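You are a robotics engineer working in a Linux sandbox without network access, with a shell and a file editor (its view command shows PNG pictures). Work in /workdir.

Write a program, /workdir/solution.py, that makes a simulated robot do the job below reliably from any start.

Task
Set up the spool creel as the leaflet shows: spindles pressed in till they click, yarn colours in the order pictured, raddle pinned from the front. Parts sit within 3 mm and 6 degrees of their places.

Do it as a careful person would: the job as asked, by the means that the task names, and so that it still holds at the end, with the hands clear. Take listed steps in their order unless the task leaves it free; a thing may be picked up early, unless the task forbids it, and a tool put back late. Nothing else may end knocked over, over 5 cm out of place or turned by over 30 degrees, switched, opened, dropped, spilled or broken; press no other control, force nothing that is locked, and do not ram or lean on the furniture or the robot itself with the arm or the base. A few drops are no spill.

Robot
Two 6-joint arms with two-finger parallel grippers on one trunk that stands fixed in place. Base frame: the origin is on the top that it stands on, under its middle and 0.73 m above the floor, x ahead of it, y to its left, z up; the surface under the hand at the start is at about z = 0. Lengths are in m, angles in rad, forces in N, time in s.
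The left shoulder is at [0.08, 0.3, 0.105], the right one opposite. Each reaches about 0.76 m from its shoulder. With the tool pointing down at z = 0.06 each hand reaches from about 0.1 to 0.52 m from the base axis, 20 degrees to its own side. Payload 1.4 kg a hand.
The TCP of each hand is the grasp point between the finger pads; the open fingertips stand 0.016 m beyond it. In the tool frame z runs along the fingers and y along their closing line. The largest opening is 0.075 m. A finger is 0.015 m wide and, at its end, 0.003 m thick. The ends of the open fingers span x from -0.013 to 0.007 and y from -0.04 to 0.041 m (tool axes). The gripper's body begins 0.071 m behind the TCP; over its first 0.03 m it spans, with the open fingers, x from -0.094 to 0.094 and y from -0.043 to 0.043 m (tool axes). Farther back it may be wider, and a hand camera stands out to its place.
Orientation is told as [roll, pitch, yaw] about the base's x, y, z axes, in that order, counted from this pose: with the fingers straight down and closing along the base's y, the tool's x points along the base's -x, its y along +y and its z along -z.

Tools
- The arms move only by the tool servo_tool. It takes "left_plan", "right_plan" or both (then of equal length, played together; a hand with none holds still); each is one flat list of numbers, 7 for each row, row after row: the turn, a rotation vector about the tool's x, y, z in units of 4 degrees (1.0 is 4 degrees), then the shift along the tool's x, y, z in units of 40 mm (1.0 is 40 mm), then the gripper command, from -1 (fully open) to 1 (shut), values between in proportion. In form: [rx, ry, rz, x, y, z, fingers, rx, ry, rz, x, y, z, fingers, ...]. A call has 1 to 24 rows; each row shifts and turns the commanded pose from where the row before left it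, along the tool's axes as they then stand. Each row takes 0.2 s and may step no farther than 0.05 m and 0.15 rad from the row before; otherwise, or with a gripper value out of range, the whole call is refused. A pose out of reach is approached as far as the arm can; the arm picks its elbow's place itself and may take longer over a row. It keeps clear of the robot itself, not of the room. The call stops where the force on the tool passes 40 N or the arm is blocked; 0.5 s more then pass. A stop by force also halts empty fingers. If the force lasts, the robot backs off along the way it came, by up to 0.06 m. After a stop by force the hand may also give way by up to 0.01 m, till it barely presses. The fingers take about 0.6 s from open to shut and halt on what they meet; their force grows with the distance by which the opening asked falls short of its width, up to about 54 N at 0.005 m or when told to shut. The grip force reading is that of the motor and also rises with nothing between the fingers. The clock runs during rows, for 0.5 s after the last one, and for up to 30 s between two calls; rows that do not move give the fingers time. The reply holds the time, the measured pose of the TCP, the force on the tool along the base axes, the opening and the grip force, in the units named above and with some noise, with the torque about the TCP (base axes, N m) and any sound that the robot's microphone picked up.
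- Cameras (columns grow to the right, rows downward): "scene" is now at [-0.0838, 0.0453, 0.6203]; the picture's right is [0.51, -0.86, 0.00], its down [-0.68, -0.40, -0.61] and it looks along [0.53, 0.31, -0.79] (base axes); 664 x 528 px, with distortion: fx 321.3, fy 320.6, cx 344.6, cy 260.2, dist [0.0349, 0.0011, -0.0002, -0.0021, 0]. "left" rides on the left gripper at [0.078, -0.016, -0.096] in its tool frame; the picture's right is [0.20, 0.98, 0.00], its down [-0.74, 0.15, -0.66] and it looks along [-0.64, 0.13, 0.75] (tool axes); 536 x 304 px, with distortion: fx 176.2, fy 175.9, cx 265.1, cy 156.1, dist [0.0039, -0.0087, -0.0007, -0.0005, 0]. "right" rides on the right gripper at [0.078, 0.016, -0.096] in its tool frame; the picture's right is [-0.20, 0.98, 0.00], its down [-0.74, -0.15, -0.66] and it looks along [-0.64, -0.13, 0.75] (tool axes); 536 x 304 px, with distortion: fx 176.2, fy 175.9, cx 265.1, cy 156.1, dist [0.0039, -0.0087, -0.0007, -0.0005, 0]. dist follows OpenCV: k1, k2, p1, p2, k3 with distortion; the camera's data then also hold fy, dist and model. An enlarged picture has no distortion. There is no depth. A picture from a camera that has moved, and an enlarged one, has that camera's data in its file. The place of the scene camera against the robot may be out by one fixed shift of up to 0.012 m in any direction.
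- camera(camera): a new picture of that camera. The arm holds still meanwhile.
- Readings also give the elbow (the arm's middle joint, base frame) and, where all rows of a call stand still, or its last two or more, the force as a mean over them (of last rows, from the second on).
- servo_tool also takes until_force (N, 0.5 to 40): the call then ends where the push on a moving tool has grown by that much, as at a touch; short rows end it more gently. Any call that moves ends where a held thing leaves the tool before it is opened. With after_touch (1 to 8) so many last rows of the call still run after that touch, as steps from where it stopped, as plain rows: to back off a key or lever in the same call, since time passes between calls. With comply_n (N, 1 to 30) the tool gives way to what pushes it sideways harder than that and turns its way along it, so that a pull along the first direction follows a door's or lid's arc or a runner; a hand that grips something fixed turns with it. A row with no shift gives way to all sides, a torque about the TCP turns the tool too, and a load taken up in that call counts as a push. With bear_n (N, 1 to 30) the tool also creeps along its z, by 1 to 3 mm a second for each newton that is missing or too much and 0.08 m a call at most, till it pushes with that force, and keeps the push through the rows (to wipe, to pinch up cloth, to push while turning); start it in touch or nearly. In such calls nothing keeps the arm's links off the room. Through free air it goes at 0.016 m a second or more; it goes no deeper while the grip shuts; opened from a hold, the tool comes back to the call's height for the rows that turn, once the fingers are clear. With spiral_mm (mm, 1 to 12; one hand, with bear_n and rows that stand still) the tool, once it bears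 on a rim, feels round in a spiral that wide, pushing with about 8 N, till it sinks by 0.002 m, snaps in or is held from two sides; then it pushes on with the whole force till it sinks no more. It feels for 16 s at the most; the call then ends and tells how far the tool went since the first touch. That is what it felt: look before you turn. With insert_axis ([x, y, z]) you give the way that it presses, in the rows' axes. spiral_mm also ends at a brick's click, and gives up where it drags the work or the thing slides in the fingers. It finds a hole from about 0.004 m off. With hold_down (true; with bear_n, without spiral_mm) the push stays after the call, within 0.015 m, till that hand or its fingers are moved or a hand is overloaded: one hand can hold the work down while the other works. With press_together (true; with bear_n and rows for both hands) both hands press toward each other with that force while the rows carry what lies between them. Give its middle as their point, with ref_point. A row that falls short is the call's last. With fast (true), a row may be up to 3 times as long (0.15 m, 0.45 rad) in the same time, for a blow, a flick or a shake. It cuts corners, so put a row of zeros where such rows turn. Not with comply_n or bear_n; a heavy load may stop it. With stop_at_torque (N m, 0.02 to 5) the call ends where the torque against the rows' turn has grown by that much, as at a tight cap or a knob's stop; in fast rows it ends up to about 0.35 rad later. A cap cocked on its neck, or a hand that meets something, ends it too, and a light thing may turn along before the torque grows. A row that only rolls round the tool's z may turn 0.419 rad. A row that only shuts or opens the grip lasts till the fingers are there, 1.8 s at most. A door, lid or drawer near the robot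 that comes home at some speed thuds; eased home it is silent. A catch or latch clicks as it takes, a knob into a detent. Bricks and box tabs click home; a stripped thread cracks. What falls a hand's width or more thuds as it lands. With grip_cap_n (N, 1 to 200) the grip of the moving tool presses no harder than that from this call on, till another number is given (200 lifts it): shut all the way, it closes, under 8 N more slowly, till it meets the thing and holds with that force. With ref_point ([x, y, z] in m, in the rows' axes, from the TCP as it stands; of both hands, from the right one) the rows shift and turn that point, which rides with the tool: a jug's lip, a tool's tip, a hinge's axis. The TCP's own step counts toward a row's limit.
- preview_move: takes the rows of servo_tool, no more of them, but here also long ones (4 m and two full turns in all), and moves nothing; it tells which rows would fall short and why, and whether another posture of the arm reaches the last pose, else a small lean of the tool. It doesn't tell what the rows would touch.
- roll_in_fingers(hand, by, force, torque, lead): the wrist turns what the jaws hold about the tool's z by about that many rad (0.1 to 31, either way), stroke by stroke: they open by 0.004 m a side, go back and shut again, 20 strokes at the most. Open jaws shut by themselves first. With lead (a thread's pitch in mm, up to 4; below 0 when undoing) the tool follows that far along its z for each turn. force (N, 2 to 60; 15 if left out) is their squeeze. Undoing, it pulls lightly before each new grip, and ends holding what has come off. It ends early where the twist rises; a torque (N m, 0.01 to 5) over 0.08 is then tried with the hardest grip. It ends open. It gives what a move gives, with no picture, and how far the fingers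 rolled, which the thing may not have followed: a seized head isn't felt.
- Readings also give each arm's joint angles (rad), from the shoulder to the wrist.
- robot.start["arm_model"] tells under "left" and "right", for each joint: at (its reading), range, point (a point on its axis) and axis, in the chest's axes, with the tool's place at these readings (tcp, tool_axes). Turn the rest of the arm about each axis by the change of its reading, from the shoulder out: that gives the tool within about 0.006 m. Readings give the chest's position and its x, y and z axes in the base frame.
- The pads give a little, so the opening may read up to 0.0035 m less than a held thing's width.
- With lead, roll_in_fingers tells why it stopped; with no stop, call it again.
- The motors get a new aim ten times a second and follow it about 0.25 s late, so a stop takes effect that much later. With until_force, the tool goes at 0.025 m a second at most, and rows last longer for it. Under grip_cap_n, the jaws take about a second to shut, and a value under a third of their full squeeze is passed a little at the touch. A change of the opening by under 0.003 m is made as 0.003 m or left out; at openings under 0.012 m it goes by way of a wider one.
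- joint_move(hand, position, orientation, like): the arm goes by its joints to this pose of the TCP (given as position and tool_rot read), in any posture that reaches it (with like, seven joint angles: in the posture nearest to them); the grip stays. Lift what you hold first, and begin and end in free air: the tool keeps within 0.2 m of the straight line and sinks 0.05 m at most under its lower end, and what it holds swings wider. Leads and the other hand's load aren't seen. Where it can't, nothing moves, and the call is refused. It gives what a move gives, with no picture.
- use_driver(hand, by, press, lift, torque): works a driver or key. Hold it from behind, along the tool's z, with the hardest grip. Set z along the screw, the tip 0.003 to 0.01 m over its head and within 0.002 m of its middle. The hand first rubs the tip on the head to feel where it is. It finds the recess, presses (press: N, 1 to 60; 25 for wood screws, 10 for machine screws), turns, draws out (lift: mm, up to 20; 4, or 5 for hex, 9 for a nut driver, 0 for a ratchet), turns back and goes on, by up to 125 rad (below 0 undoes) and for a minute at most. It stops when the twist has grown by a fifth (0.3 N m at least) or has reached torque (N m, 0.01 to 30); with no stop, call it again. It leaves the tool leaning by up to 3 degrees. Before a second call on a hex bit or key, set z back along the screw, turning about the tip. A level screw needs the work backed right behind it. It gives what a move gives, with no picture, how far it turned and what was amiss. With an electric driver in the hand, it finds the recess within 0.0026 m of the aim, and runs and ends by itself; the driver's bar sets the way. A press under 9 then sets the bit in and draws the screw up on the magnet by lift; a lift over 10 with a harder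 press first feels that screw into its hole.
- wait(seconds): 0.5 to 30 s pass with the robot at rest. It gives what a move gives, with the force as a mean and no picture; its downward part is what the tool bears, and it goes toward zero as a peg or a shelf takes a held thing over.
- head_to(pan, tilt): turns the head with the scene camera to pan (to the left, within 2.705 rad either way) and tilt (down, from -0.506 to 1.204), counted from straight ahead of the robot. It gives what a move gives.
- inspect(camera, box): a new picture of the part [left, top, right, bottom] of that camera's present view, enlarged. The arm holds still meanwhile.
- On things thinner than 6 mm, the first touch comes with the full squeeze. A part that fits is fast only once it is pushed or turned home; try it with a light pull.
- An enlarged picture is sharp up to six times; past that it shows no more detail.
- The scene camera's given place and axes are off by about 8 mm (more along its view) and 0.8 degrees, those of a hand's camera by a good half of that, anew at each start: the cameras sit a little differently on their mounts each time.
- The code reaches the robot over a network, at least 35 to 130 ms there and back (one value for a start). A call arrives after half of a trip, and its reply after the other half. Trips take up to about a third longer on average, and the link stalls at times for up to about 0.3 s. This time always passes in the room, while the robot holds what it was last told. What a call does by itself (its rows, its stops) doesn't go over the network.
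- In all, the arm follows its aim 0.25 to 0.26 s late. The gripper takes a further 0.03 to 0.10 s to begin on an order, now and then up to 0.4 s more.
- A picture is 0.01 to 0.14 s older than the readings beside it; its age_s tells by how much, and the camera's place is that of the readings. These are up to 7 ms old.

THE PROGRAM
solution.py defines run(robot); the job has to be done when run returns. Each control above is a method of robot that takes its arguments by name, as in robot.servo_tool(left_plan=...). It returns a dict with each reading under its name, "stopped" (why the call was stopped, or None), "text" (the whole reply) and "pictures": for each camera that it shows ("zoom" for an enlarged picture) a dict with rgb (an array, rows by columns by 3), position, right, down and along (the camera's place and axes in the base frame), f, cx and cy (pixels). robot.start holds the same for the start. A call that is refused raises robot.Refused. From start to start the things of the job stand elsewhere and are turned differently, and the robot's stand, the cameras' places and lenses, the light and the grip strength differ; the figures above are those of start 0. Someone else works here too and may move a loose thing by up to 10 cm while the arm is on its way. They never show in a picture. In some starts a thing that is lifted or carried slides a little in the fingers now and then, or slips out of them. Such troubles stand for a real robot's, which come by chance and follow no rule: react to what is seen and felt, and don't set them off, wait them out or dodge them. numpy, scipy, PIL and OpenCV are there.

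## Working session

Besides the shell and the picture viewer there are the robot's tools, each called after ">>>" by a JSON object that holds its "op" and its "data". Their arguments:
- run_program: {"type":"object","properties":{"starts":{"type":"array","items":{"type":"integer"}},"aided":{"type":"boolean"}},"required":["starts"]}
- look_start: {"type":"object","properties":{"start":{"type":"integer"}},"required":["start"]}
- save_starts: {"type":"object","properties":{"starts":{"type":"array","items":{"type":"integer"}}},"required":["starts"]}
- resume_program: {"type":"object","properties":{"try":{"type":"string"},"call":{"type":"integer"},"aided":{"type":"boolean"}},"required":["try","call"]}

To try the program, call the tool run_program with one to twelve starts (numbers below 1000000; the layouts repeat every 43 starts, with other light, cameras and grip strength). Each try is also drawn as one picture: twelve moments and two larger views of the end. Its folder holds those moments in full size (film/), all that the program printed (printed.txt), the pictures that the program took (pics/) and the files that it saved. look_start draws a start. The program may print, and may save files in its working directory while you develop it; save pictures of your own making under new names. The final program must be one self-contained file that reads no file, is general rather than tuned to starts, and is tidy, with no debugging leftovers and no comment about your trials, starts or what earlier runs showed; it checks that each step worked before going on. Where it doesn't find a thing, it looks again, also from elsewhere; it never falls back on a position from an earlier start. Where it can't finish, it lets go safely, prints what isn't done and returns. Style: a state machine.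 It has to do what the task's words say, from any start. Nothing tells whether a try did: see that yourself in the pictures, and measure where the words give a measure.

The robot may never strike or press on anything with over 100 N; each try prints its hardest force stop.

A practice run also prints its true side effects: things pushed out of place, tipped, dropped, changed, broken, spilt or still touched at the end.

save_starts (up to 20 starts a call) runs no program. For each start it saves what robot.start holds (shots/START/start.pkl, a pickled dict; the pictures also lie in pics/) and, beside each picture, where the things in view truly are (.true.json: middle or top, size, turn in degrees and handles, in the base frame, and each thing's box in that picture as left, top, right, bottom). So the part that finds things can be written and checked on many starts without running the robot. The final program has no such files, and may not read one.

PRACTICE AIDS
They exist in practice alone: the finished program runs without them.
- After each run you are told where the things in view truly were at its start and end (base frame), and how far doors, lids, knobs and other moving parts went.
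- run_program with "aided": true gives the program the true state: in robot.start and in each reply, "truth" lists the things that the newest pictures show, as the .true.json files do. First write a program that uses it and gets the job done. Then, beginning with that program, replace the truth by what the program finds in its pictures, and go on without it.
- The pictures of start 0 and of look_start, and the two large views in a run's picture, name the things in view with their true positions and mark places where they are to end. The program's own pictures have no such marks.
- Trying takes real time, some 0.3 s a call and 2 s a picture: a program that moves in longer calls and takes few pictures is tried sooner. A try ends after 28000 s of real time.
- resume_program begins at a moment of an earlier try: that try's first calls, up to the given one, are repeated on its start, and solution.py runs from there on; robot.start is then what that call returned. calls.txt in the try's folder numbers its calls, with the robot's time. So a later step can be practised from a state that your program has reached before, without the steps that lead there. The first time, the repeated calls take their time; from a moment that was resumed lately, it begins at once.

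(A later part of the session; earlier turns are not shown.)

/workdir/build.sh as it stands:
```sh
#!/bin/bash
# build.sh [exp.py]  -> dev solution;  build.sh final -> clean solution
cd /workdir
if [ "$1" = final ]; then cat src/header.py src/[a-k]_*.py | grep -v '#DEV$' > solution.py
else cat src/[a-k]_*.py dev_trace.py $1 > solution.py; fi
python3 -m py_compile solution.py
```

```bash
cd /workdir; cat src/k_job.py; cat dev_trace.py
```

```text
# ----------------------------------------------------------------------------------------------
# Keeping track of where everything is
# ----------------------------------------------------------------------------------------------

READY = np.array([0, -0.1, 0.03, 1.2, 0, 0])
KIT_RADIUS = 0.65


class Workshop:
    """The robot and what it knows of its table."""

    def __init__(self, robot):
        self.arms = [Arm(robot, "left"), Arm(robot, "right")]
        self.head, self.room = Head(robot), Room(self.arms)
        self.hands = {arm: Hand(self.room, arm) for arm in self.arms}
        self.board = self.colours = None
        self.unseen = np.zeros((0, 3))

    def unfold(self):
        """Lifts both hands over all that stands on the table and swings them out of the head's view."""
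        for arm in self.arms:
            arm.sweep(READY, np.r_[arm.parked[0], READY[1:]], arm.parked)

    def park(self, arm):
        if np.abs(arm.q - arm.parked).max() > 0.1:
            self.hands[arm].travel(arm.parked)

    def use(self, arm):
        """Makes room for an arm, sees to it that its errors are known, and returns its hand."""
        for other in self.arms:
            if other is not arm:
                self.park(other)
        if not arm.calibrated:
            self.calibrate(arm)
        return self.hands[arm]

    def calibrate(self, arm):
        """Learns an arm's errors from pictures of the known things, taken in several postures."""
        local = apply(inverse(self.board.pose), arm.stand[:3, 3])
        towards = apply(self.board.pose, (0, np.clip(local[1], -0.25, 0), 0)) - arm.stand[:3, 3]
        ahead = np.array([np.arctan2(towards[1], towards[0]), 0, 0, 0, 0, 0]) + (norm(towards) > 0.5) * np.array([0, 0.2, 0, -0.4, 0, 0])
        postures = [(0, -0.1, 0.05, 1.2, 0, 0), (0.2, 0.25, -0.2, 0.9, -0.4, 0.7), (-0.2, 0, 0.1, 0.9, 0.4, -0.7),
                    (0, -0.3, 0.1, 1.2, 0, 0.3), (0.3, -0.2, 0, 1.3, 0, -0.3), (-0.3, -0.2, 0, 1.3, 0, 0)]
        good, fingers = 0, False
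        for q in ahead + postures:
            while self.room.clearance(arm, q[None], WIDEST)[0] < FAR - 0.002 and q[1] > -0.5:
                q[1] -= 0.1
            self.hands[arm].travel(q)
            fingers = fingers or arm.fit_fingers(arm.picture(arm.size * (0.24, 0.3), arm.size * (0.75, 0.8)))
            sight = Sight(self.room, arm, [arm.picture()], marks=self.room.things).run()
            if sight.agrees():
                sight.keep()
                good += 1
            if good == 3:
                arm.calibrated = True
                return
        arm.covariance = arm.covariance + arm.first_covariance
        raise Lost(self.board)

    def find_board(self):
        """Searches the head's view for the base, from which everything else is then measured."""
        view = self.head.mosaic(3)
        self.room.things += itertools.islice(Scan(self.room, self.head, view, (0.3, 0), 0.8).find(BOARD, 1), 1)
        for self.board in self.room.things:
            Sight(self.room, self.head, [view], {self.board: sliding(self.board, 0.005, 0.02)}).run().keep()
            self.forget_table()
            scan = self.review(self.head, view, self.board.middle, KIT_RADIUS)
            others = {thing: sliding(thing, 0.002, 0.02) for thing in self.room.things if thing is not self.board and not thing.base}
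            Sight(self.room, self.head, [view], others, marks=[self.board]).run().keep()
            self.room.clutter = Clutter(scan)
            return True
        return False

    def forget_table(self):
        """Counts all of the table round the base that an arm can work on as not seen yet."""
        points = table_grid(self.board.middle, KIT_RADIUS, 0.03).reshape(-1, 3)
        away = np.min([norm(points - arm.stand[:3, 3], 1) for arm in self.arms], 0)
        behind = apply(inverse(self.board.pose), points)[:, 0] > 0.35
        self.unseen = points[(away > 0.08) & (away < 0.68) & (points[:, 0] > -0.03) & ~behind] + EZ * 0.03

    def review(self, camera, view, centre, radius):
        """Brings what is known of a part of the table up to date from a view."""
        room = self.room
        standing = [thing for thing in room.things if not any(thing is arm.held for arm in self.arms)]
        sight = Sight(room, camera, [view], marks=standing).run()
        if sight.agrees():
            sight.keep()
        scan = Scan(room, camera, view, centre, radius)
        for thing in standing:
            if sight.misses(thing) and not thing.home and norm(thing.middle[:2] - centre[:2]) < radius + 0.1:
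                self.follow(thing, scan)
        for kind, count in KIT.items():
            if kind in PARTS or not room.clutter or kind is LEAFLET:
                for thing in scan.find(kind, count - len(room.of(kind))):
                    room.things.append(thing)
        for leaflet in room.of(LEAFLET):
            self.colours = self.colours or scan.read_leaflet(leaflet)
        seen = room.shows(view, self.unseen, room.things) & (np.abs(self.unseen - centre)[:, :2].max(1) < radius)
        self.unseen = self.unseen[~seen]
        return scan

    def follow(self, thing, scan):
        """Finds a thing anew that doesn't show at its place; a part that isn't near is forgotten."""
        found, rating = scan.confirm(thing.kind, thing.pose, thing.base, thing)
        if rating < 0.6 and thing.kind in FIXTURES:
            found = next(scan.find(thing.kind, 1, thing), thing)
        if rating >= 0.6 or thing.kind in FIXTURES:
            thing.pose = found.pose
        else:
            self.room.things.remove(thing)

    def relocate(self, fixture):
        """Finds a fixture that has been moved, with the head's camera or else with a hand's."""
        before = fixture.pose
        for arm in self.arms:
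            self.park(arm)
        self.review(self.head, self.head.mosaic(3), fixture.middle, 0.2)
        if fixture.pose is before and any(arm.calibrated for arm in self.arms):
            self.look_at(fixture.middle)

    def look_at(self, target, radius=0.2):
        """Reviews the table round a point with a hand's camera; tells whether one could get there."""
        busy = [arm for arm in self.arms if arm.held]
        for arm in busy or sorted(self.arms, key=lambda one: norm(target - one.stand[:3, 3]) - 0.1 * one.calibrated):
            if len(self.room.viewpoints(arm, target, 0.3)):
                hand = self.use(arm)
                for q in self.room.viewpoints(arm, target, 0.3)[:3]:
                    if self.room.way(arm, q, arm.opening):
                        hand.travel(q)
                        self.review(arm, arm.mosaic(2), target, radius)
                        return True
        return False

    def look_further(self, wanted):
        """Looks at the unseen part of the table that is most wanted; tells whether there was one.

        wanted gives a weight for each of some points.
        """
        weights = (norm(self.unseen[:, None] - self.unseen, -1) < 0.12) @ wanted(self.unseen)
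        if weights.max(initial=0) < 3:
            return False
        target = self.unseen[weights.argmax()]
        self.unseen = self.unseen[norm(self.unseen - target, 1) > 0.05]
        if not self.look_at(target):
            self.unseen = self.unseen[norm(self.unseen - target, 1) > 0.1]
        return True


# ----------------------------------------------------------------------------------------------
# The job: a state machine. Each state is a method that returns the next state.
# ----------------------------------------------------------------------------------------------

PATIENCE = 8


class Job:
    def __init__(self, robot):
        self.robot, self.shop = robot, Workshop(robot)
        self.room = self.shop.room
        self.steps = []
        self.seat = self.part = self.hold = self.stopover = self.lost = None
        self.setbacks = self.searches = self.checks = 0

    @property
    def seats(self):
        return [seat for step in self.steps for seat in step]

    @property
    def hand(self):
        return self.shop.hands[self.hold.arm]

    @property
    def holding(self):
        return self.hold is not None and self.hold.arm.held is not None

    def run(self, state):
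        while state:
            trace_state(self, state)  #DEV
            try:
                state = state()
            except (Setback, self.robot.Refused) as trouble:
                state = self.note_setback(trouble, state)

    def note_setback(self, trouble, state):
        print(f"Setback in '{state.__name__}': {trouble}")
        note('SETBACK', state.__name__, trouble)  #DEV
        self.setbacks += 1
        self.lost = getattr(trouble, "thing", self.lost)
        if self.seat:
            self.seat.setbacks += 1
        if state in (self.give_up, self.finish):
            return self.report
        if self.setbacks > 5 * PATIENCE or (self.seat.setbacks if self.seat else self.setbacks) > PATIENCE:
            return self.give_up
        return self.recover if self.shop.board else self.survey

    def survey(self):
        """Finds the kit with the head's camera, turning the head until the base is in view."""
        shop = self.shop
        shop.unfold()
        for pan in (None, 0.0, 0.8, -0.8):
            if pan is not None:
                shop.head.turn_to(pan, 0.95)
            if shop.find_board():
                return self.look_round
        return self.give_up

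    def look_round(self):
        """Looks into the corners near the parts that were hidden from the head, and reads the leaflet."""
        shop = self.shop
        middles = np.array([thing.middle for thing in self.room.things if thing.kind in PARTS or thing is shop.board])
        if shop.look_further(lambda points: 1.0 * (norm(points[:, None] - middles, -1).min(1, initial=1) < 0.2)):
            return self.look_round
        if not shop.colours:
            leaflets = [apply(leaflet.pose, on_leaflet(np.zeros((1, 2)))[0]) for leaflet in self.room.of(LEAFLET)]
            shop.look_at(leaflets[0] if leaflets else apply(shop.board.pose, (0.2, 0, 0.05)), 0.3)
        if not shop.colours:
            raise Setback("the leaflet can't be read")
        self.steps = seats_as_pictured(shop.board, shop.colours)
        return self.choose

    def choose(self):
        """Takes up the next seat of the leaflet's first step that isn't done."""
        waiting = next(filter(None, ([seat for seat in step if not seat.part] for step in self.steps)), None)
        if not waiting:
            return self.check_all
        self.seat = min(waiting, key=lambda seat: seat.setbacks)
        return self.plan if any(map(self.seat.takes, self.room.things)) else self.search

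    def search(self):
        """Looks for a part for the seat: where it was last, then from the head, then all over the table."""
        shop = self.shop

        def found():
            return any(map(self.seat.takes, self.room.things))

        last = self.part.middle * (1, 1, 0) if self.part and self.seat.takes(self.part) else None
        if last is not None and shop.look_at(last + EZ * 0.03) and found():
            return self.plan
        for arm in shop.arms:
            shop.park(arm)
        shop.review(shop.head, shop.head.mosaic(3), shop.board.middle, KIT_RADIUS)
        hidden = shop.unseen
        shop.forget_table()
        centre = last if last is not None else hidden.mean(0) if len(hidden) else shop.board.middle
        while not found() and shop.look_further(lambda points: 1 / (0.5 + 2 * norm(points - centre, 1))):
            pass
        if not found():
            self.seat.setbacks += PATIENCE // 2
            raise Setback(f"no part for the {self.seat.name} is to be found")
        return self.plan

    def plan(self):
        """Chooses the part, the arm and the grasp, with a stopover on the table if no grasp suits both ends."""
        room, seat = self.room, self.seat
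        parts = sorted(filter(seat.takes, room.things), key=lambda part: norm(part.middle - seat.pose()[:3, 3]))[:4]
        ways = [(arm, grasp, grasp.cost + 0.4 * (norm(arm.q - arm.parked) < 0.1) + arm.trouble[seat, k])
                for arm in room.arms for k, grasp in enumerate(seat.kind.grasps)]
        endings = [(cost + room.hold(arm, parts[0], grasp, seat.place()).cost, arm, grasp) for arm, grasp, cost in ways]
        endings = sorted((ending for ending in endings if ending[0] < np.inf), key=lambda ending: ending[0])
        best, self.stopover = np.inf, None
        for (cost, arm, grasp), part in itertools.product(endings, parts):
            if cost + 0.6 < best:
                hold = room.hold(arm, part, grasp, source_of(part, room), True)
                if cost + hold.cost < best:
                    best, self.part, self.hold = cost + hold.cost, part, hold
        if best > 9 and endings:
            best = self.plan_stopover(parts, ways, endings, best)
        if best == np.inf:
            raise Setback(f"no grasp gets a part to the {seat.name}")
        note('CHOOSE', seat.name, self.hold.arm.name, describe(self.hold.grasp), 'cost %.1f' % best, 'via' if self.stopover else '')  #DEV
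        return self.reach

    def plan_stopover(self, parts, ways, endings, best):
        room = self.room
        for part in parts[:2]:
            starts = [(cost, room.hold(arm, part, grasp, source_of(part, room), True)) for arm, grasp, cost in ways]
            starts = sorted(((cost + hold.cost, hold) for cost, hold in starts if hold.cost < np.inf), key=lambda start: start[0])[:6]
            for place in stopovers(part, room) if starts else ():
                first, hold = min(((cost + room.hold(hold.arm, part, hold.grasp, place).cost, hold) for cost, hold in starts), key=lambda start: start[0])
                if first + endings[0][0] < best:
                    second = min(cost + room.hold(arm, part, grasp, place, True).cost for cost, arm, grasp in endings[:12])
                    if first + second < best:
                        best, self.part, self.hold, self.stopover = first + second, part, hold, place
        return best

    def reach(self):
        """Brings the open fingers before the part and measures it from there."""
        hold, part = self.hold, self.part
        hand = self.shop.use(hold.arm)
        part.pose = hold.tool @ inverse(hold.grasp.tool)
        hold.arm.trouble[self.seat, [grasp is hold.grasp for grasp in part.kind.grasps].index(True)] += 0.5
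        hand.travel(hold.arm.joints(hold.tool @ pose(-EZ * STANDOFF)), hold.grasp.width + SLACK)
        hand.size_up(part)
        if self.room.hold(hold.arm, part, hold.grasp, source_of(part, self.room), True).cost == np.inf:
            raise Setback(f"there is no room for the fingers at the {part.name}")
        return self.grasp

    def grasp(self):
        self.hand.grasp(self.part, self.hold.grasp, source_of(self.part, self.room))
        return self.set_down if self.stopover else self.carry

    def carry(self):
        """Takes the part, as it now sits in the fingers, to just before its seat."""
        arm, seat = self.hold.arm, self.seat
        hold = self.room.hold(arm, self.part, self.hold.grasp, seat.place(), grip=arm.grip)
        if hold.cost == np.inf:
            return self.set_down
        seat.spin = seat.spin @ pose(rotation=(inverse(seat.pose()) @ hold.tool @ arm.grip)[:3, :3])
        self.hand.travel(arm.joints(shifted(hold.tool, seat.place().way)))
        return self.insert

    def insert(self):
        self.hand.insert(self.seat)
        return self.release

    def release(self):
        """Lets go of the seated part and checks that it stays home."""
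        seat, part = self.seat, self.part
        self.hand.let_go(self.hold.grasp.width + RELEASE)
        part.sit_in(seat.board)
        if not self.hand.check_seated(seat, part):
            raise Setback(f"the {part.name} is not home")
        seat.part, part.home = part, True
        return self.choose

    def set_down(self):
        """Puts the held part on the table, from where it is taken anew."""
        arm, grasp = self.hold.arm, self.hold.grasp
        places = itertools.chain([self.stopover] if self.stopover else [], stopovers(self.part, self.room))
        holds = ((self.room.hold(arm, self.part, grasp, place, grip=arm.grip), place) for place in places)
        hold, place = next(((hold, place) for hold, place in holds if hold.cost < 6), (None, None))
        self.stopover = None
        if not hold:
            raise Setback(f"there is no place to put the {self.part.name} down")
        self.hand.travel(arm.joints(shifted(hold.tool, place.way)))
        self.hand.set_down(hold.tool @ arm.grip, grasp.width + SLACK)
        return self.choose if self.seat.setbacks <= PATIENCE else self.finish

    def recover(self):
        """Gets the hand clear, finds out what it holds and where a lost thing is, and goes on from there."""
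        shop, lost, self.lost = self.shop, self.lost, None
        for hand in shop.hands.values():
            slipped = hand.get_clear()
            lost = slipped or lost
        if lost and lost.kind in PARTS and not lost.home:
            lost.sit_in(None)
            self.room.things[:] = [thing for thing in self.room.things if thing is not lost]
        if lost:
            shop.look_at(lost.middle * (1, 1, 0) + EZ * 0.03) if lost.kind in PARTS else shop.relocate(lost)
        if self.holding:
            self.hand.check_grip()
            return self.carry if self.seat.setbacks % 3 and not self.stopover else self.set_down
        return self.choose if self.steps else self.look_round

    def check_all(self):
        """Parks the arms and checks from the head that every part is still in its seat."""
        shop = self.shop
        self.seat = None
        for arm in shop.arms:
            shop.park(arm)
        sight = Sight(self.room, shop.head, [shop.head.picture_of(shop.board.corners(), 0.12)], marks=self.room.things).run()
        note('CHECK', {seat.name: (round(sight.support.get(seat.part, 0), 2), round(sight.share(seat.part), 1)) for seat in self.seats})  #DEV
        return self.finish

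    def give_up(self):
        """Puts down what is held."""
        if self.holding:
            self.seat.setbacks += PATIENCE
            self.hand.get_clear()
        if self.holding:
            self.set_down()
        return self.finish

    def finish(self):
        for arm in self.shop.arms:
            if not arm.held:
                self.shop.park(arm)
        return self.report

    def report(self):
        missing = [seat.name for seat in self.seats if not seat.part] if self.steps else ["all of it"]
        print("Not done: " + ", ".join(missing) if missing else "The creel is set up.")


def run(robot):
    job = Job(robot)
    job.run(job.survey)
import sys, os, time, pickle, resource
_t0=time.time()
np.set_printoptions(precision=2,suppress=True,linewidth=200)
_log=open('out.txt','w',buffering=1); _n={'pic':0,'call':0,'t':0}
def note(*a): print('[%d %.0fs]'%(_n['call'],_n['t']),*a,file=_log)
def trace_call(arm,path,options,reply):
    _n['t']=reply['t']
    e=gap(tool_pose(path[-1]),arm.read)
    extra={k:v for k,v in reply.items() if not k.startswith(('left_','right_','chest','head')) and k not in('t','text','pictures','stopped') and 'allow' not in k and 'stops' not in k}
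    if options or reply['stopped'] or extra or VERBOSE:
        note('  ',arm.name[0],len(path),'rows',{k:v for k,v in options.items() if k!='insert_axis'} or '','err',e[:3]*1000,((path[-1]-arm.q)*1000).round().astype(int),'F',arm.force,'w %.1f'%(arm.opening*1000),'g',reply[arm.name+'_grasp_force'],(reply['stopped'] or '')[:90].replace('stopped in row','').replace('; the commanded pose is',''),list(extra.values()) or '')
def trace_sight(s,reach):
    if not s.marks and len(s.views)==1: return
    ims=[]
    for v in s.views:
        k=1.5 if v.size[0]<700 else 1; im=cv2.resize(v.rgb,None,fx=k,fy=k,interpolation=cv2.INTER_CUBIC); ims.append(im)
        for view,shape,P,h in s.scene(s.fit.x):
            if view is not v: continue
            pts,_=visible_edges(view,shape,P,h,600)
            for u in view.pixels(apply(P,pts)): cv2.circle(im,tuple((((u+.5)*k-.5)*16).astype(int).tolist()),12,(0,255,255),-1,cv2.LINE_AA,4)
    im=np.hstack(ims); v=s.view
    _n['pic']+=1; cv2.putText(im,str(_n['pic']),(4,18),0,0.6,(255,0,255),2); cv2.imwrite('fit%03d.jpg'%_n['pic'],im[:,:,::-1],[1,85])
    x=np.zeros(len(s.used)); x[s.used]=s.fit.x; x=x.reshape(-1,6)*np.r_[[1000]*3,[1/DEG]*3]
    note('   pic',_n['pic'],s.camera.name[0],'f%d r%d'%(v.f,reach),' '.join('%s %.2f/%d'%(t.kind.name.split()[-1],s.support[t],s.count[t]) for t in s.things if s.count[t]),'|',' '.join(str(r.round(1)) for r in x))
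class Counting:
    def __init__(s,r): s._r=r; s.start=r.start; s.Refused=r.Refused
    def __getattr__(s,k):
        f=getattr(s._r,k)
        def g(**kw):
            _n['call']+=1; return f(**kw)
        return g
VERBOSE=False
START=int(os.getcwd().split('start')[-1].split('_')[0]) if 'start' in os.getcwd() else 0

def trace_found(t,q): note('FOUND' if q>0.62 else '   found?',t.name,'%.2f'%q,(t.middle*1000).round(),'yaw %.0f'%(yaw_of(t.pose)/DEG),'lying'*bool(abs(t.pose[2,2])<.5),'in '+t.base.name if t.base else '')
def describe(g):
    z=g.tool[:3,2]; ax=g.tool[:3,0]
    return 'tilt %.0f w%.0f at %s'%(np.degrees(np.arctan2(-g.tool[2,0],-g.tool[2,2])),g.width*1000,(apply(g.tool,PAD)*1000).round())
def _named(): return {id(v):k for k,v in globals().items() if isinstance(v,(Kind,type))}
def save_job(job,state):
    names=_named()
    class P(pickle.Pickler):
        def persistent_id(s,o): return 'ROBOT' if o is job.robot else names.get(id(o))
    with open('ck%04d.pkl'%_n['call'],'wb') as f: P(f).dump((job,state.__name__,dict(_n)))
def load_job(path,robot):
    class U(pickle.Unpickler):
        def persistent_load(s,k): return robot if k=='ROBOT' else globals()[k]
    return U(open(path,'rb')).load()
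STOP=lambda job,state: False
class Stop(BaseException): pass
def trace_state(job,state):
    note('STATE',state.__name__,'cpu %.0f wall %.0f mem %.0f'%(time.process_time(),time.time()-_t0,resource.getrusage(0).ru_maxrss/1024))
    if state.__name__ in('choose','recover','insert','carry'): save_job(job,state)
    if STOP(job,state): raise Stop()
RESUME=None; PREPARE=lambda job: None
def run(robot):
    robot=Counting(robot)
    if RESUME:
        import glob
        job,name,n=load_job(glob.glob('/workdir/runs/%s*/ck%04d.pkl'%RESUME)[0],robot); _n['call']=n['call']; state=getattr(job,name)
        if job.hold: job.hold=job.hold._replace(grasp=min(job.part.kind.grasps,key=lambda g:np.abs(g.tool-job.hold.grasp.tool).sum()))
        PREPARE(job)
    else: job=Job(robot); state=job.survey
    try: job.run(state)
    except Stop: print('stopped for practice')
    except Exception:
        import traceback; note(traceback.format_exc()); print(traceback.format_exc()[-1500:])
```

```bash
cd /workdir; cat sim.py simall.sh why.py sm.py lg.sh ed.py
```

```text
"""Kinematic stand-in with perfect sight, for the planner and the state machine: python3 sim.py S... [-v] [-k spindles,spools]"""
import sys,os,io,contextlib
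os.makedirs(f'/tmp/sim{os.getpid()}',exist_ok=True); os.chdir(f'/tmp/sim{os.getpid()}'); exec(open('/workdir/solution.py').read()); exec(open('/workdir/stub.py').read())
LOG=[]
def note(*a):
    if '-v' in sys.argv: print(*a,file=sys.stderr)
    if a[0]=='CHOOSE': LOG.append('%s:%s%s/%s%s'%(a[1].replace('spindle ','s').replace(' spool','').replace('left ','L').replace('right ','R'),a[2][0],a[3].split()[1],a[4][5:],a[5]))
    if a[0]=='SETBACK': LOG.append('!(%s: %s)'%(a[1],a[2]))
save_job=lambda *a: None; trace_sight=lambda *a: None
class Robot:
    class Refused(Exception): pass
    def __init__(r,s): r.start=pickle.load(open(f'/workdir/shots/{s}/start.pkl','rb')); r.now={k:v for k,v in r.start.items() if k not in('pictures','arm_model')}; r.now['stopped']=None; r.now['text']=''; r.rows=0
    def servo_tool(r,**kw):
        for side in('left','right'):
            if side+'_plan' in kw:
                rows=np.array(kw[side+'_plan']).reshape(-1,7); assert len(rows)<=24 and np.abs(rows[:,6]).max()<=1; r.rows+=len(rows)+2.5
                p=np.array(r.now[side+'_position']); R=Rotation.from_euler('xyz',r.now[side+'_tool_rot']).as_matrix()@DOWN
                for w in rows: p=p+R@w[3:6]*.04; R=R@turn(np.radians(w[:3]*4))
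                r.now[side+'_position']=list(p); r.now[side+'_tool_rot']=list(Rotation.from_matrix(R@DOWN).as_euler('xyz'))
                w=(1-rows[-1,6])*.0375; r.now[side+'_opening']=w if w>0 else r.job.hold.grasp.width-0.001
        return dict(r.now)
Arm.STICKING=Arm.STICKING*0+1e-9
def _press(s,*a): s.clicked=s.held.kind is SPINDLE
_real_press=Arm.press
def press(s,goal,point,direction,most):
    q=s.q; _real_press(s,goal,point,direction,most); s.play([q]*8); s.clicked=s.held.kind is SPINDLE
Arm.press=press
Camera.picture=lambda s,*a: View(np.zeros((4,4,3),np.uint8),s.f,s.centre,s.eye())
Camera.mosaic=Camera.picture
def srun(s):
    s.support=collections.defaultdict(lambda:1.0,{t:1.0 for t in s.things}); s.count=collections.defaultdict(lambda:100,{t:100 for t in s.things}); s.fit=type('F',(),{'x':np.zeros(s.used.sum())}); return s
Sight.run=srun; Sight.keep=lambda s: None; Sight.agrees=lambda s: True; Arm.fit_fingers=lambda s,v: True; Sight.share=lambda s,t:1
class NoClutter:
    def distance(c,p): return np.minimum(norm(p-c.B[:3,3]-(0.03,-0.64,0.0),1),norm(p-c.B[:3,3]-(0.13,-0.64,0.0),1))-0.11
def lying(k,x,y,yaw): r=POST.rests[k]; return Thing(POST,pose((x,y,0),turn(EZ*yaw*DEG))@shifted(r,-apply(r,POST.middle)*(1,1,0)))
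def world(s):
    B,T=true_things(s); T.append(Thing(LEAFLET,LEAF.get(s,B@flat_pose(0.2,0)@LEAFLET.rests[0])))
    def spool(c,p): T.append(Thing(SPOOL,p)); T[-1].colour=c
    spool('purple',B@flat_pose(-.075,.32)); spool('pink',B@flat_pose(.015,.395))
    if s in(15,17,37): spool('orange',B@flat_pose(-.149,.243))
    T+={2:[lying(1,.331,.01,L2)],15:[lying(2,.318,-.083,94)],36:[lying(2,.141,.039,-54)],7:[Thing(POST,flat_pose(.166,.361,36*DEG))],32:[Thing(POST,flat_pose(*P32))]}.get(s,[])
    for t in T:
        for b in T:
            if any(k is t.kind and norm((b.pose@p)[:3,3]-t.pose[:3,3])<0.003 for k,p in b.kind.slots): t.sit_in(b)
    return B,T
LEAF={**pickle.load(open('/workdir/leaf0.pkl','rb')),**pickle.load(open('/workdir/leaf1.pkl','rb'))}; L2=25; P32=(.192,.37,176*DEG)
def find_board(w):
    B,T=world(S); w.room.things+=T; w.board=T[0]; w.colours=['blue','orange','cream','green','yellow','red']; w.room.clutter=NoClutter(); w.room.clutter.B=B; return True
Workshop.find_board=find_board; Workshop.review=lambda *a: None
if __name__=='__main__':
  for S in [int(a) for a in sys.argv[1:] if a[0]!='-']:
    LOG.clear(); r=Robot(S); t0=time.time(); job=r.job=Job(r); out=io.StringIO()
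    with contextlib.redirect_stdout(out): job.run(job.survey)
    bad=[l for l in LOG if '!' in l or 'via' in l or float(l.split('/')[1])>6] if '-a' not in sys.argv else LOG
    print(S,'%.0fs'%(time.time()-t0),'sim%.0f'%(r.rows*.2),out.getvalue().splitlines()[-1][:60],' '.join(k+('x%d'%n if n>1 else '') for k,n in collections.Counter(bad).items()),flush=True)
#!/bin/bash
cd /workdir; L=${@:-$(seq 0 42)}; echo $L | tr ' ' '\n' | OMP_NUM_THREADS=1 xargs -P2 -n4 python3 sim.py 2>&1 | sort -n > /tmp/sim.txt
grep -E "Not done|!|via|Error" /tmp/sim.txt | sed 's/no grasp gets a part to the/NG/g; s/there is no //g' | cut -c1-250; echo "ok: $(grep -c 'set up' /tmp/sim.txt)"
__name__='x'; exec(open('/workdir/sim.py').read())
def until(s,name,state='plan'):
    """job at the first time it gets to that state for that seat; earlier seats are filled by fiat"""
    global S; S=s; r=Robot(s); job=r.job=Job(r); job.survey(); job.steps=seats_as_pictured(job.shop.board,job.shop.colours)
    for a in job.room.arms: a.calibrated=True
    for seat in job.seats:
        if seat.name==name: job.seat=seat; return job
        p=min(filter(seat.takes,job.room.things),key=lambda p:norm(p.middle-seat.pose()[:3,3])-p.pose[2,2]); p.sit_in(job.shop.board); p.pose=seat.pose(); p.home=True; seat.part=p
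def culprit(room,arm,q,opening,load=None,skip=(),seats=()):
    q=np.atleast_2d(q); base=room.clearance(arm,q,opening,load,skip,seats).min()
    free=room.clearance(arm,q,opening,load,room.things,seats).min()
    if free<=base+1e-6: return 'table/self %.1f'%(base*1000)
    return '%s %.1f'%(min((t for t in room.things if t not in skip),key=lambda t:room.clearance(arm,q,opening,load,[u for u in room.things if u is not t],seats).min()).name,base*1000)
def reasons(room,arm,part,grasp,place,picking):
    grip=inverse(grasp.tool); opening=grasp.width+(SLACK if picking else RELEASE)
    tools=place.pose@part.kind.turns@inverse(grip); out=[]
    for tool in tools:
        q=arm.joints(np.array([tool@pose(-EZ*STANDOFF*s) for s in(0,.3,.6,1)]+[shifted(tool,place.way*s) for s in (0,.3,.6,1)]))
        if joint_room(q).min()<0.04:
            m=np.minimum(q-JOINT_LOW,JOINT_HIGH-q); out.append((-1+joint_room(q).min(),'far' if np.isnan(q).any() else 'j%d %.2f'%(m.min(0).argmin(),m.min()))); continue
        a=room.clearance(arm,q[:4],opening,skip=[part]).min(); b=room.clearance(arm,q[4:],grasp.width,(part.kind,grip),[part],place.seat).min()
        out.append((min(a,b),culprit(room,arm,q[:4],opening,skip=[part]) if a<b else 'laden '+culprit(room,arm,q[4:],grasp.width,(part.kind,grip),[part],place.seat)))
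    return max(out)[1]
def table(job,keep=lambda g:True):
    seat,room=job.seat,job.room; parts=list(filter(seat.takes,room.things))[:2]
    print('parts',[(p.middle*1000).round() for p in parts],'seat',(seat.pose()[:3,3]*1000).round())
    for arm in room.arms:
        for g in filter(keep,seat.kind.grasps):
            R=[reasons(room,arm,parts[0],g,seat.place(),False)]+[reasons(room,arm,p,g,source_of(p,room),True) for p in parts]
            if any(r!='far' for r in R): print(arm.name[0],describe(g),'|',' | '.join(R))
import sys,glob,re,collections
# sm.py RUN [-v]: one summary per start
for d in sorted(glob.glob(f'/workdir/runs/{sys.argv[1]}_*')):
    L=open(d+'/out.txt').read().splitlines(); print('==',d.split('/')[-1],[l for l in L if 'STATE' in l][-1])
    out=[];cur=None
    for l in L:
        n=(l.split()+["  "])[0][1:]
        m=re.search(r'CHOOSE (.*) (left|right) tilt (\S+) w(\d+) at \[(.*)\] cost (\S+) ?(.*)',l)
        if m: out.append(' %s@%s:%s%s/%s%s '%(m[1].replace('spindle ','s').replace(' spool','').replace('left ','L').replace('right ','R'),n,m[2][0],m[3],m[6],m[7]))
        elif 'RES' in l: out.append('+' if l.endswith('IN') else '-')
        elif 'SETBACK' in l: out.append('\n   !%s %s\n  '%(n,l.split('SETBACK')[1]))
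        elif 'Error' in l or 'File' in l: out.append('\n'+l)
    print('  ',re.sub(r'\n  \n','\n',''.join(out)))
#!/bin/bash
# lg.sh RUN pattern
p=$1; [ "$1" = - ] && p=""; d=$(ls -d /workdir/runs/$p* | tail -1)
grep -E "$2" $d/out.txt | cut -c1-${3:-170}
def sub(p,*pairs):
    p='/workdir/src/'+p; s=open(p).read()
    for a,b in zip(pairs[::2],pairs[1::2]):
        assert a in s,(p,a)
        s=s.replace(a,b)
    open(p,'w').write(s)
def between(p,a,b,new):
    p='/workdir/src/'+p; s=open(p).read(); i=s.index(a); j=s.index(b,i) if b else len(s); open(p,'w').write(s[:i]+new+s[j:])
```

```bash
cd /workdir; ./build.sh && python3 sim.py 0 && rm -rf runs/041_*/pics
```

```text
0 13s sim750 The creel is set up. 
```

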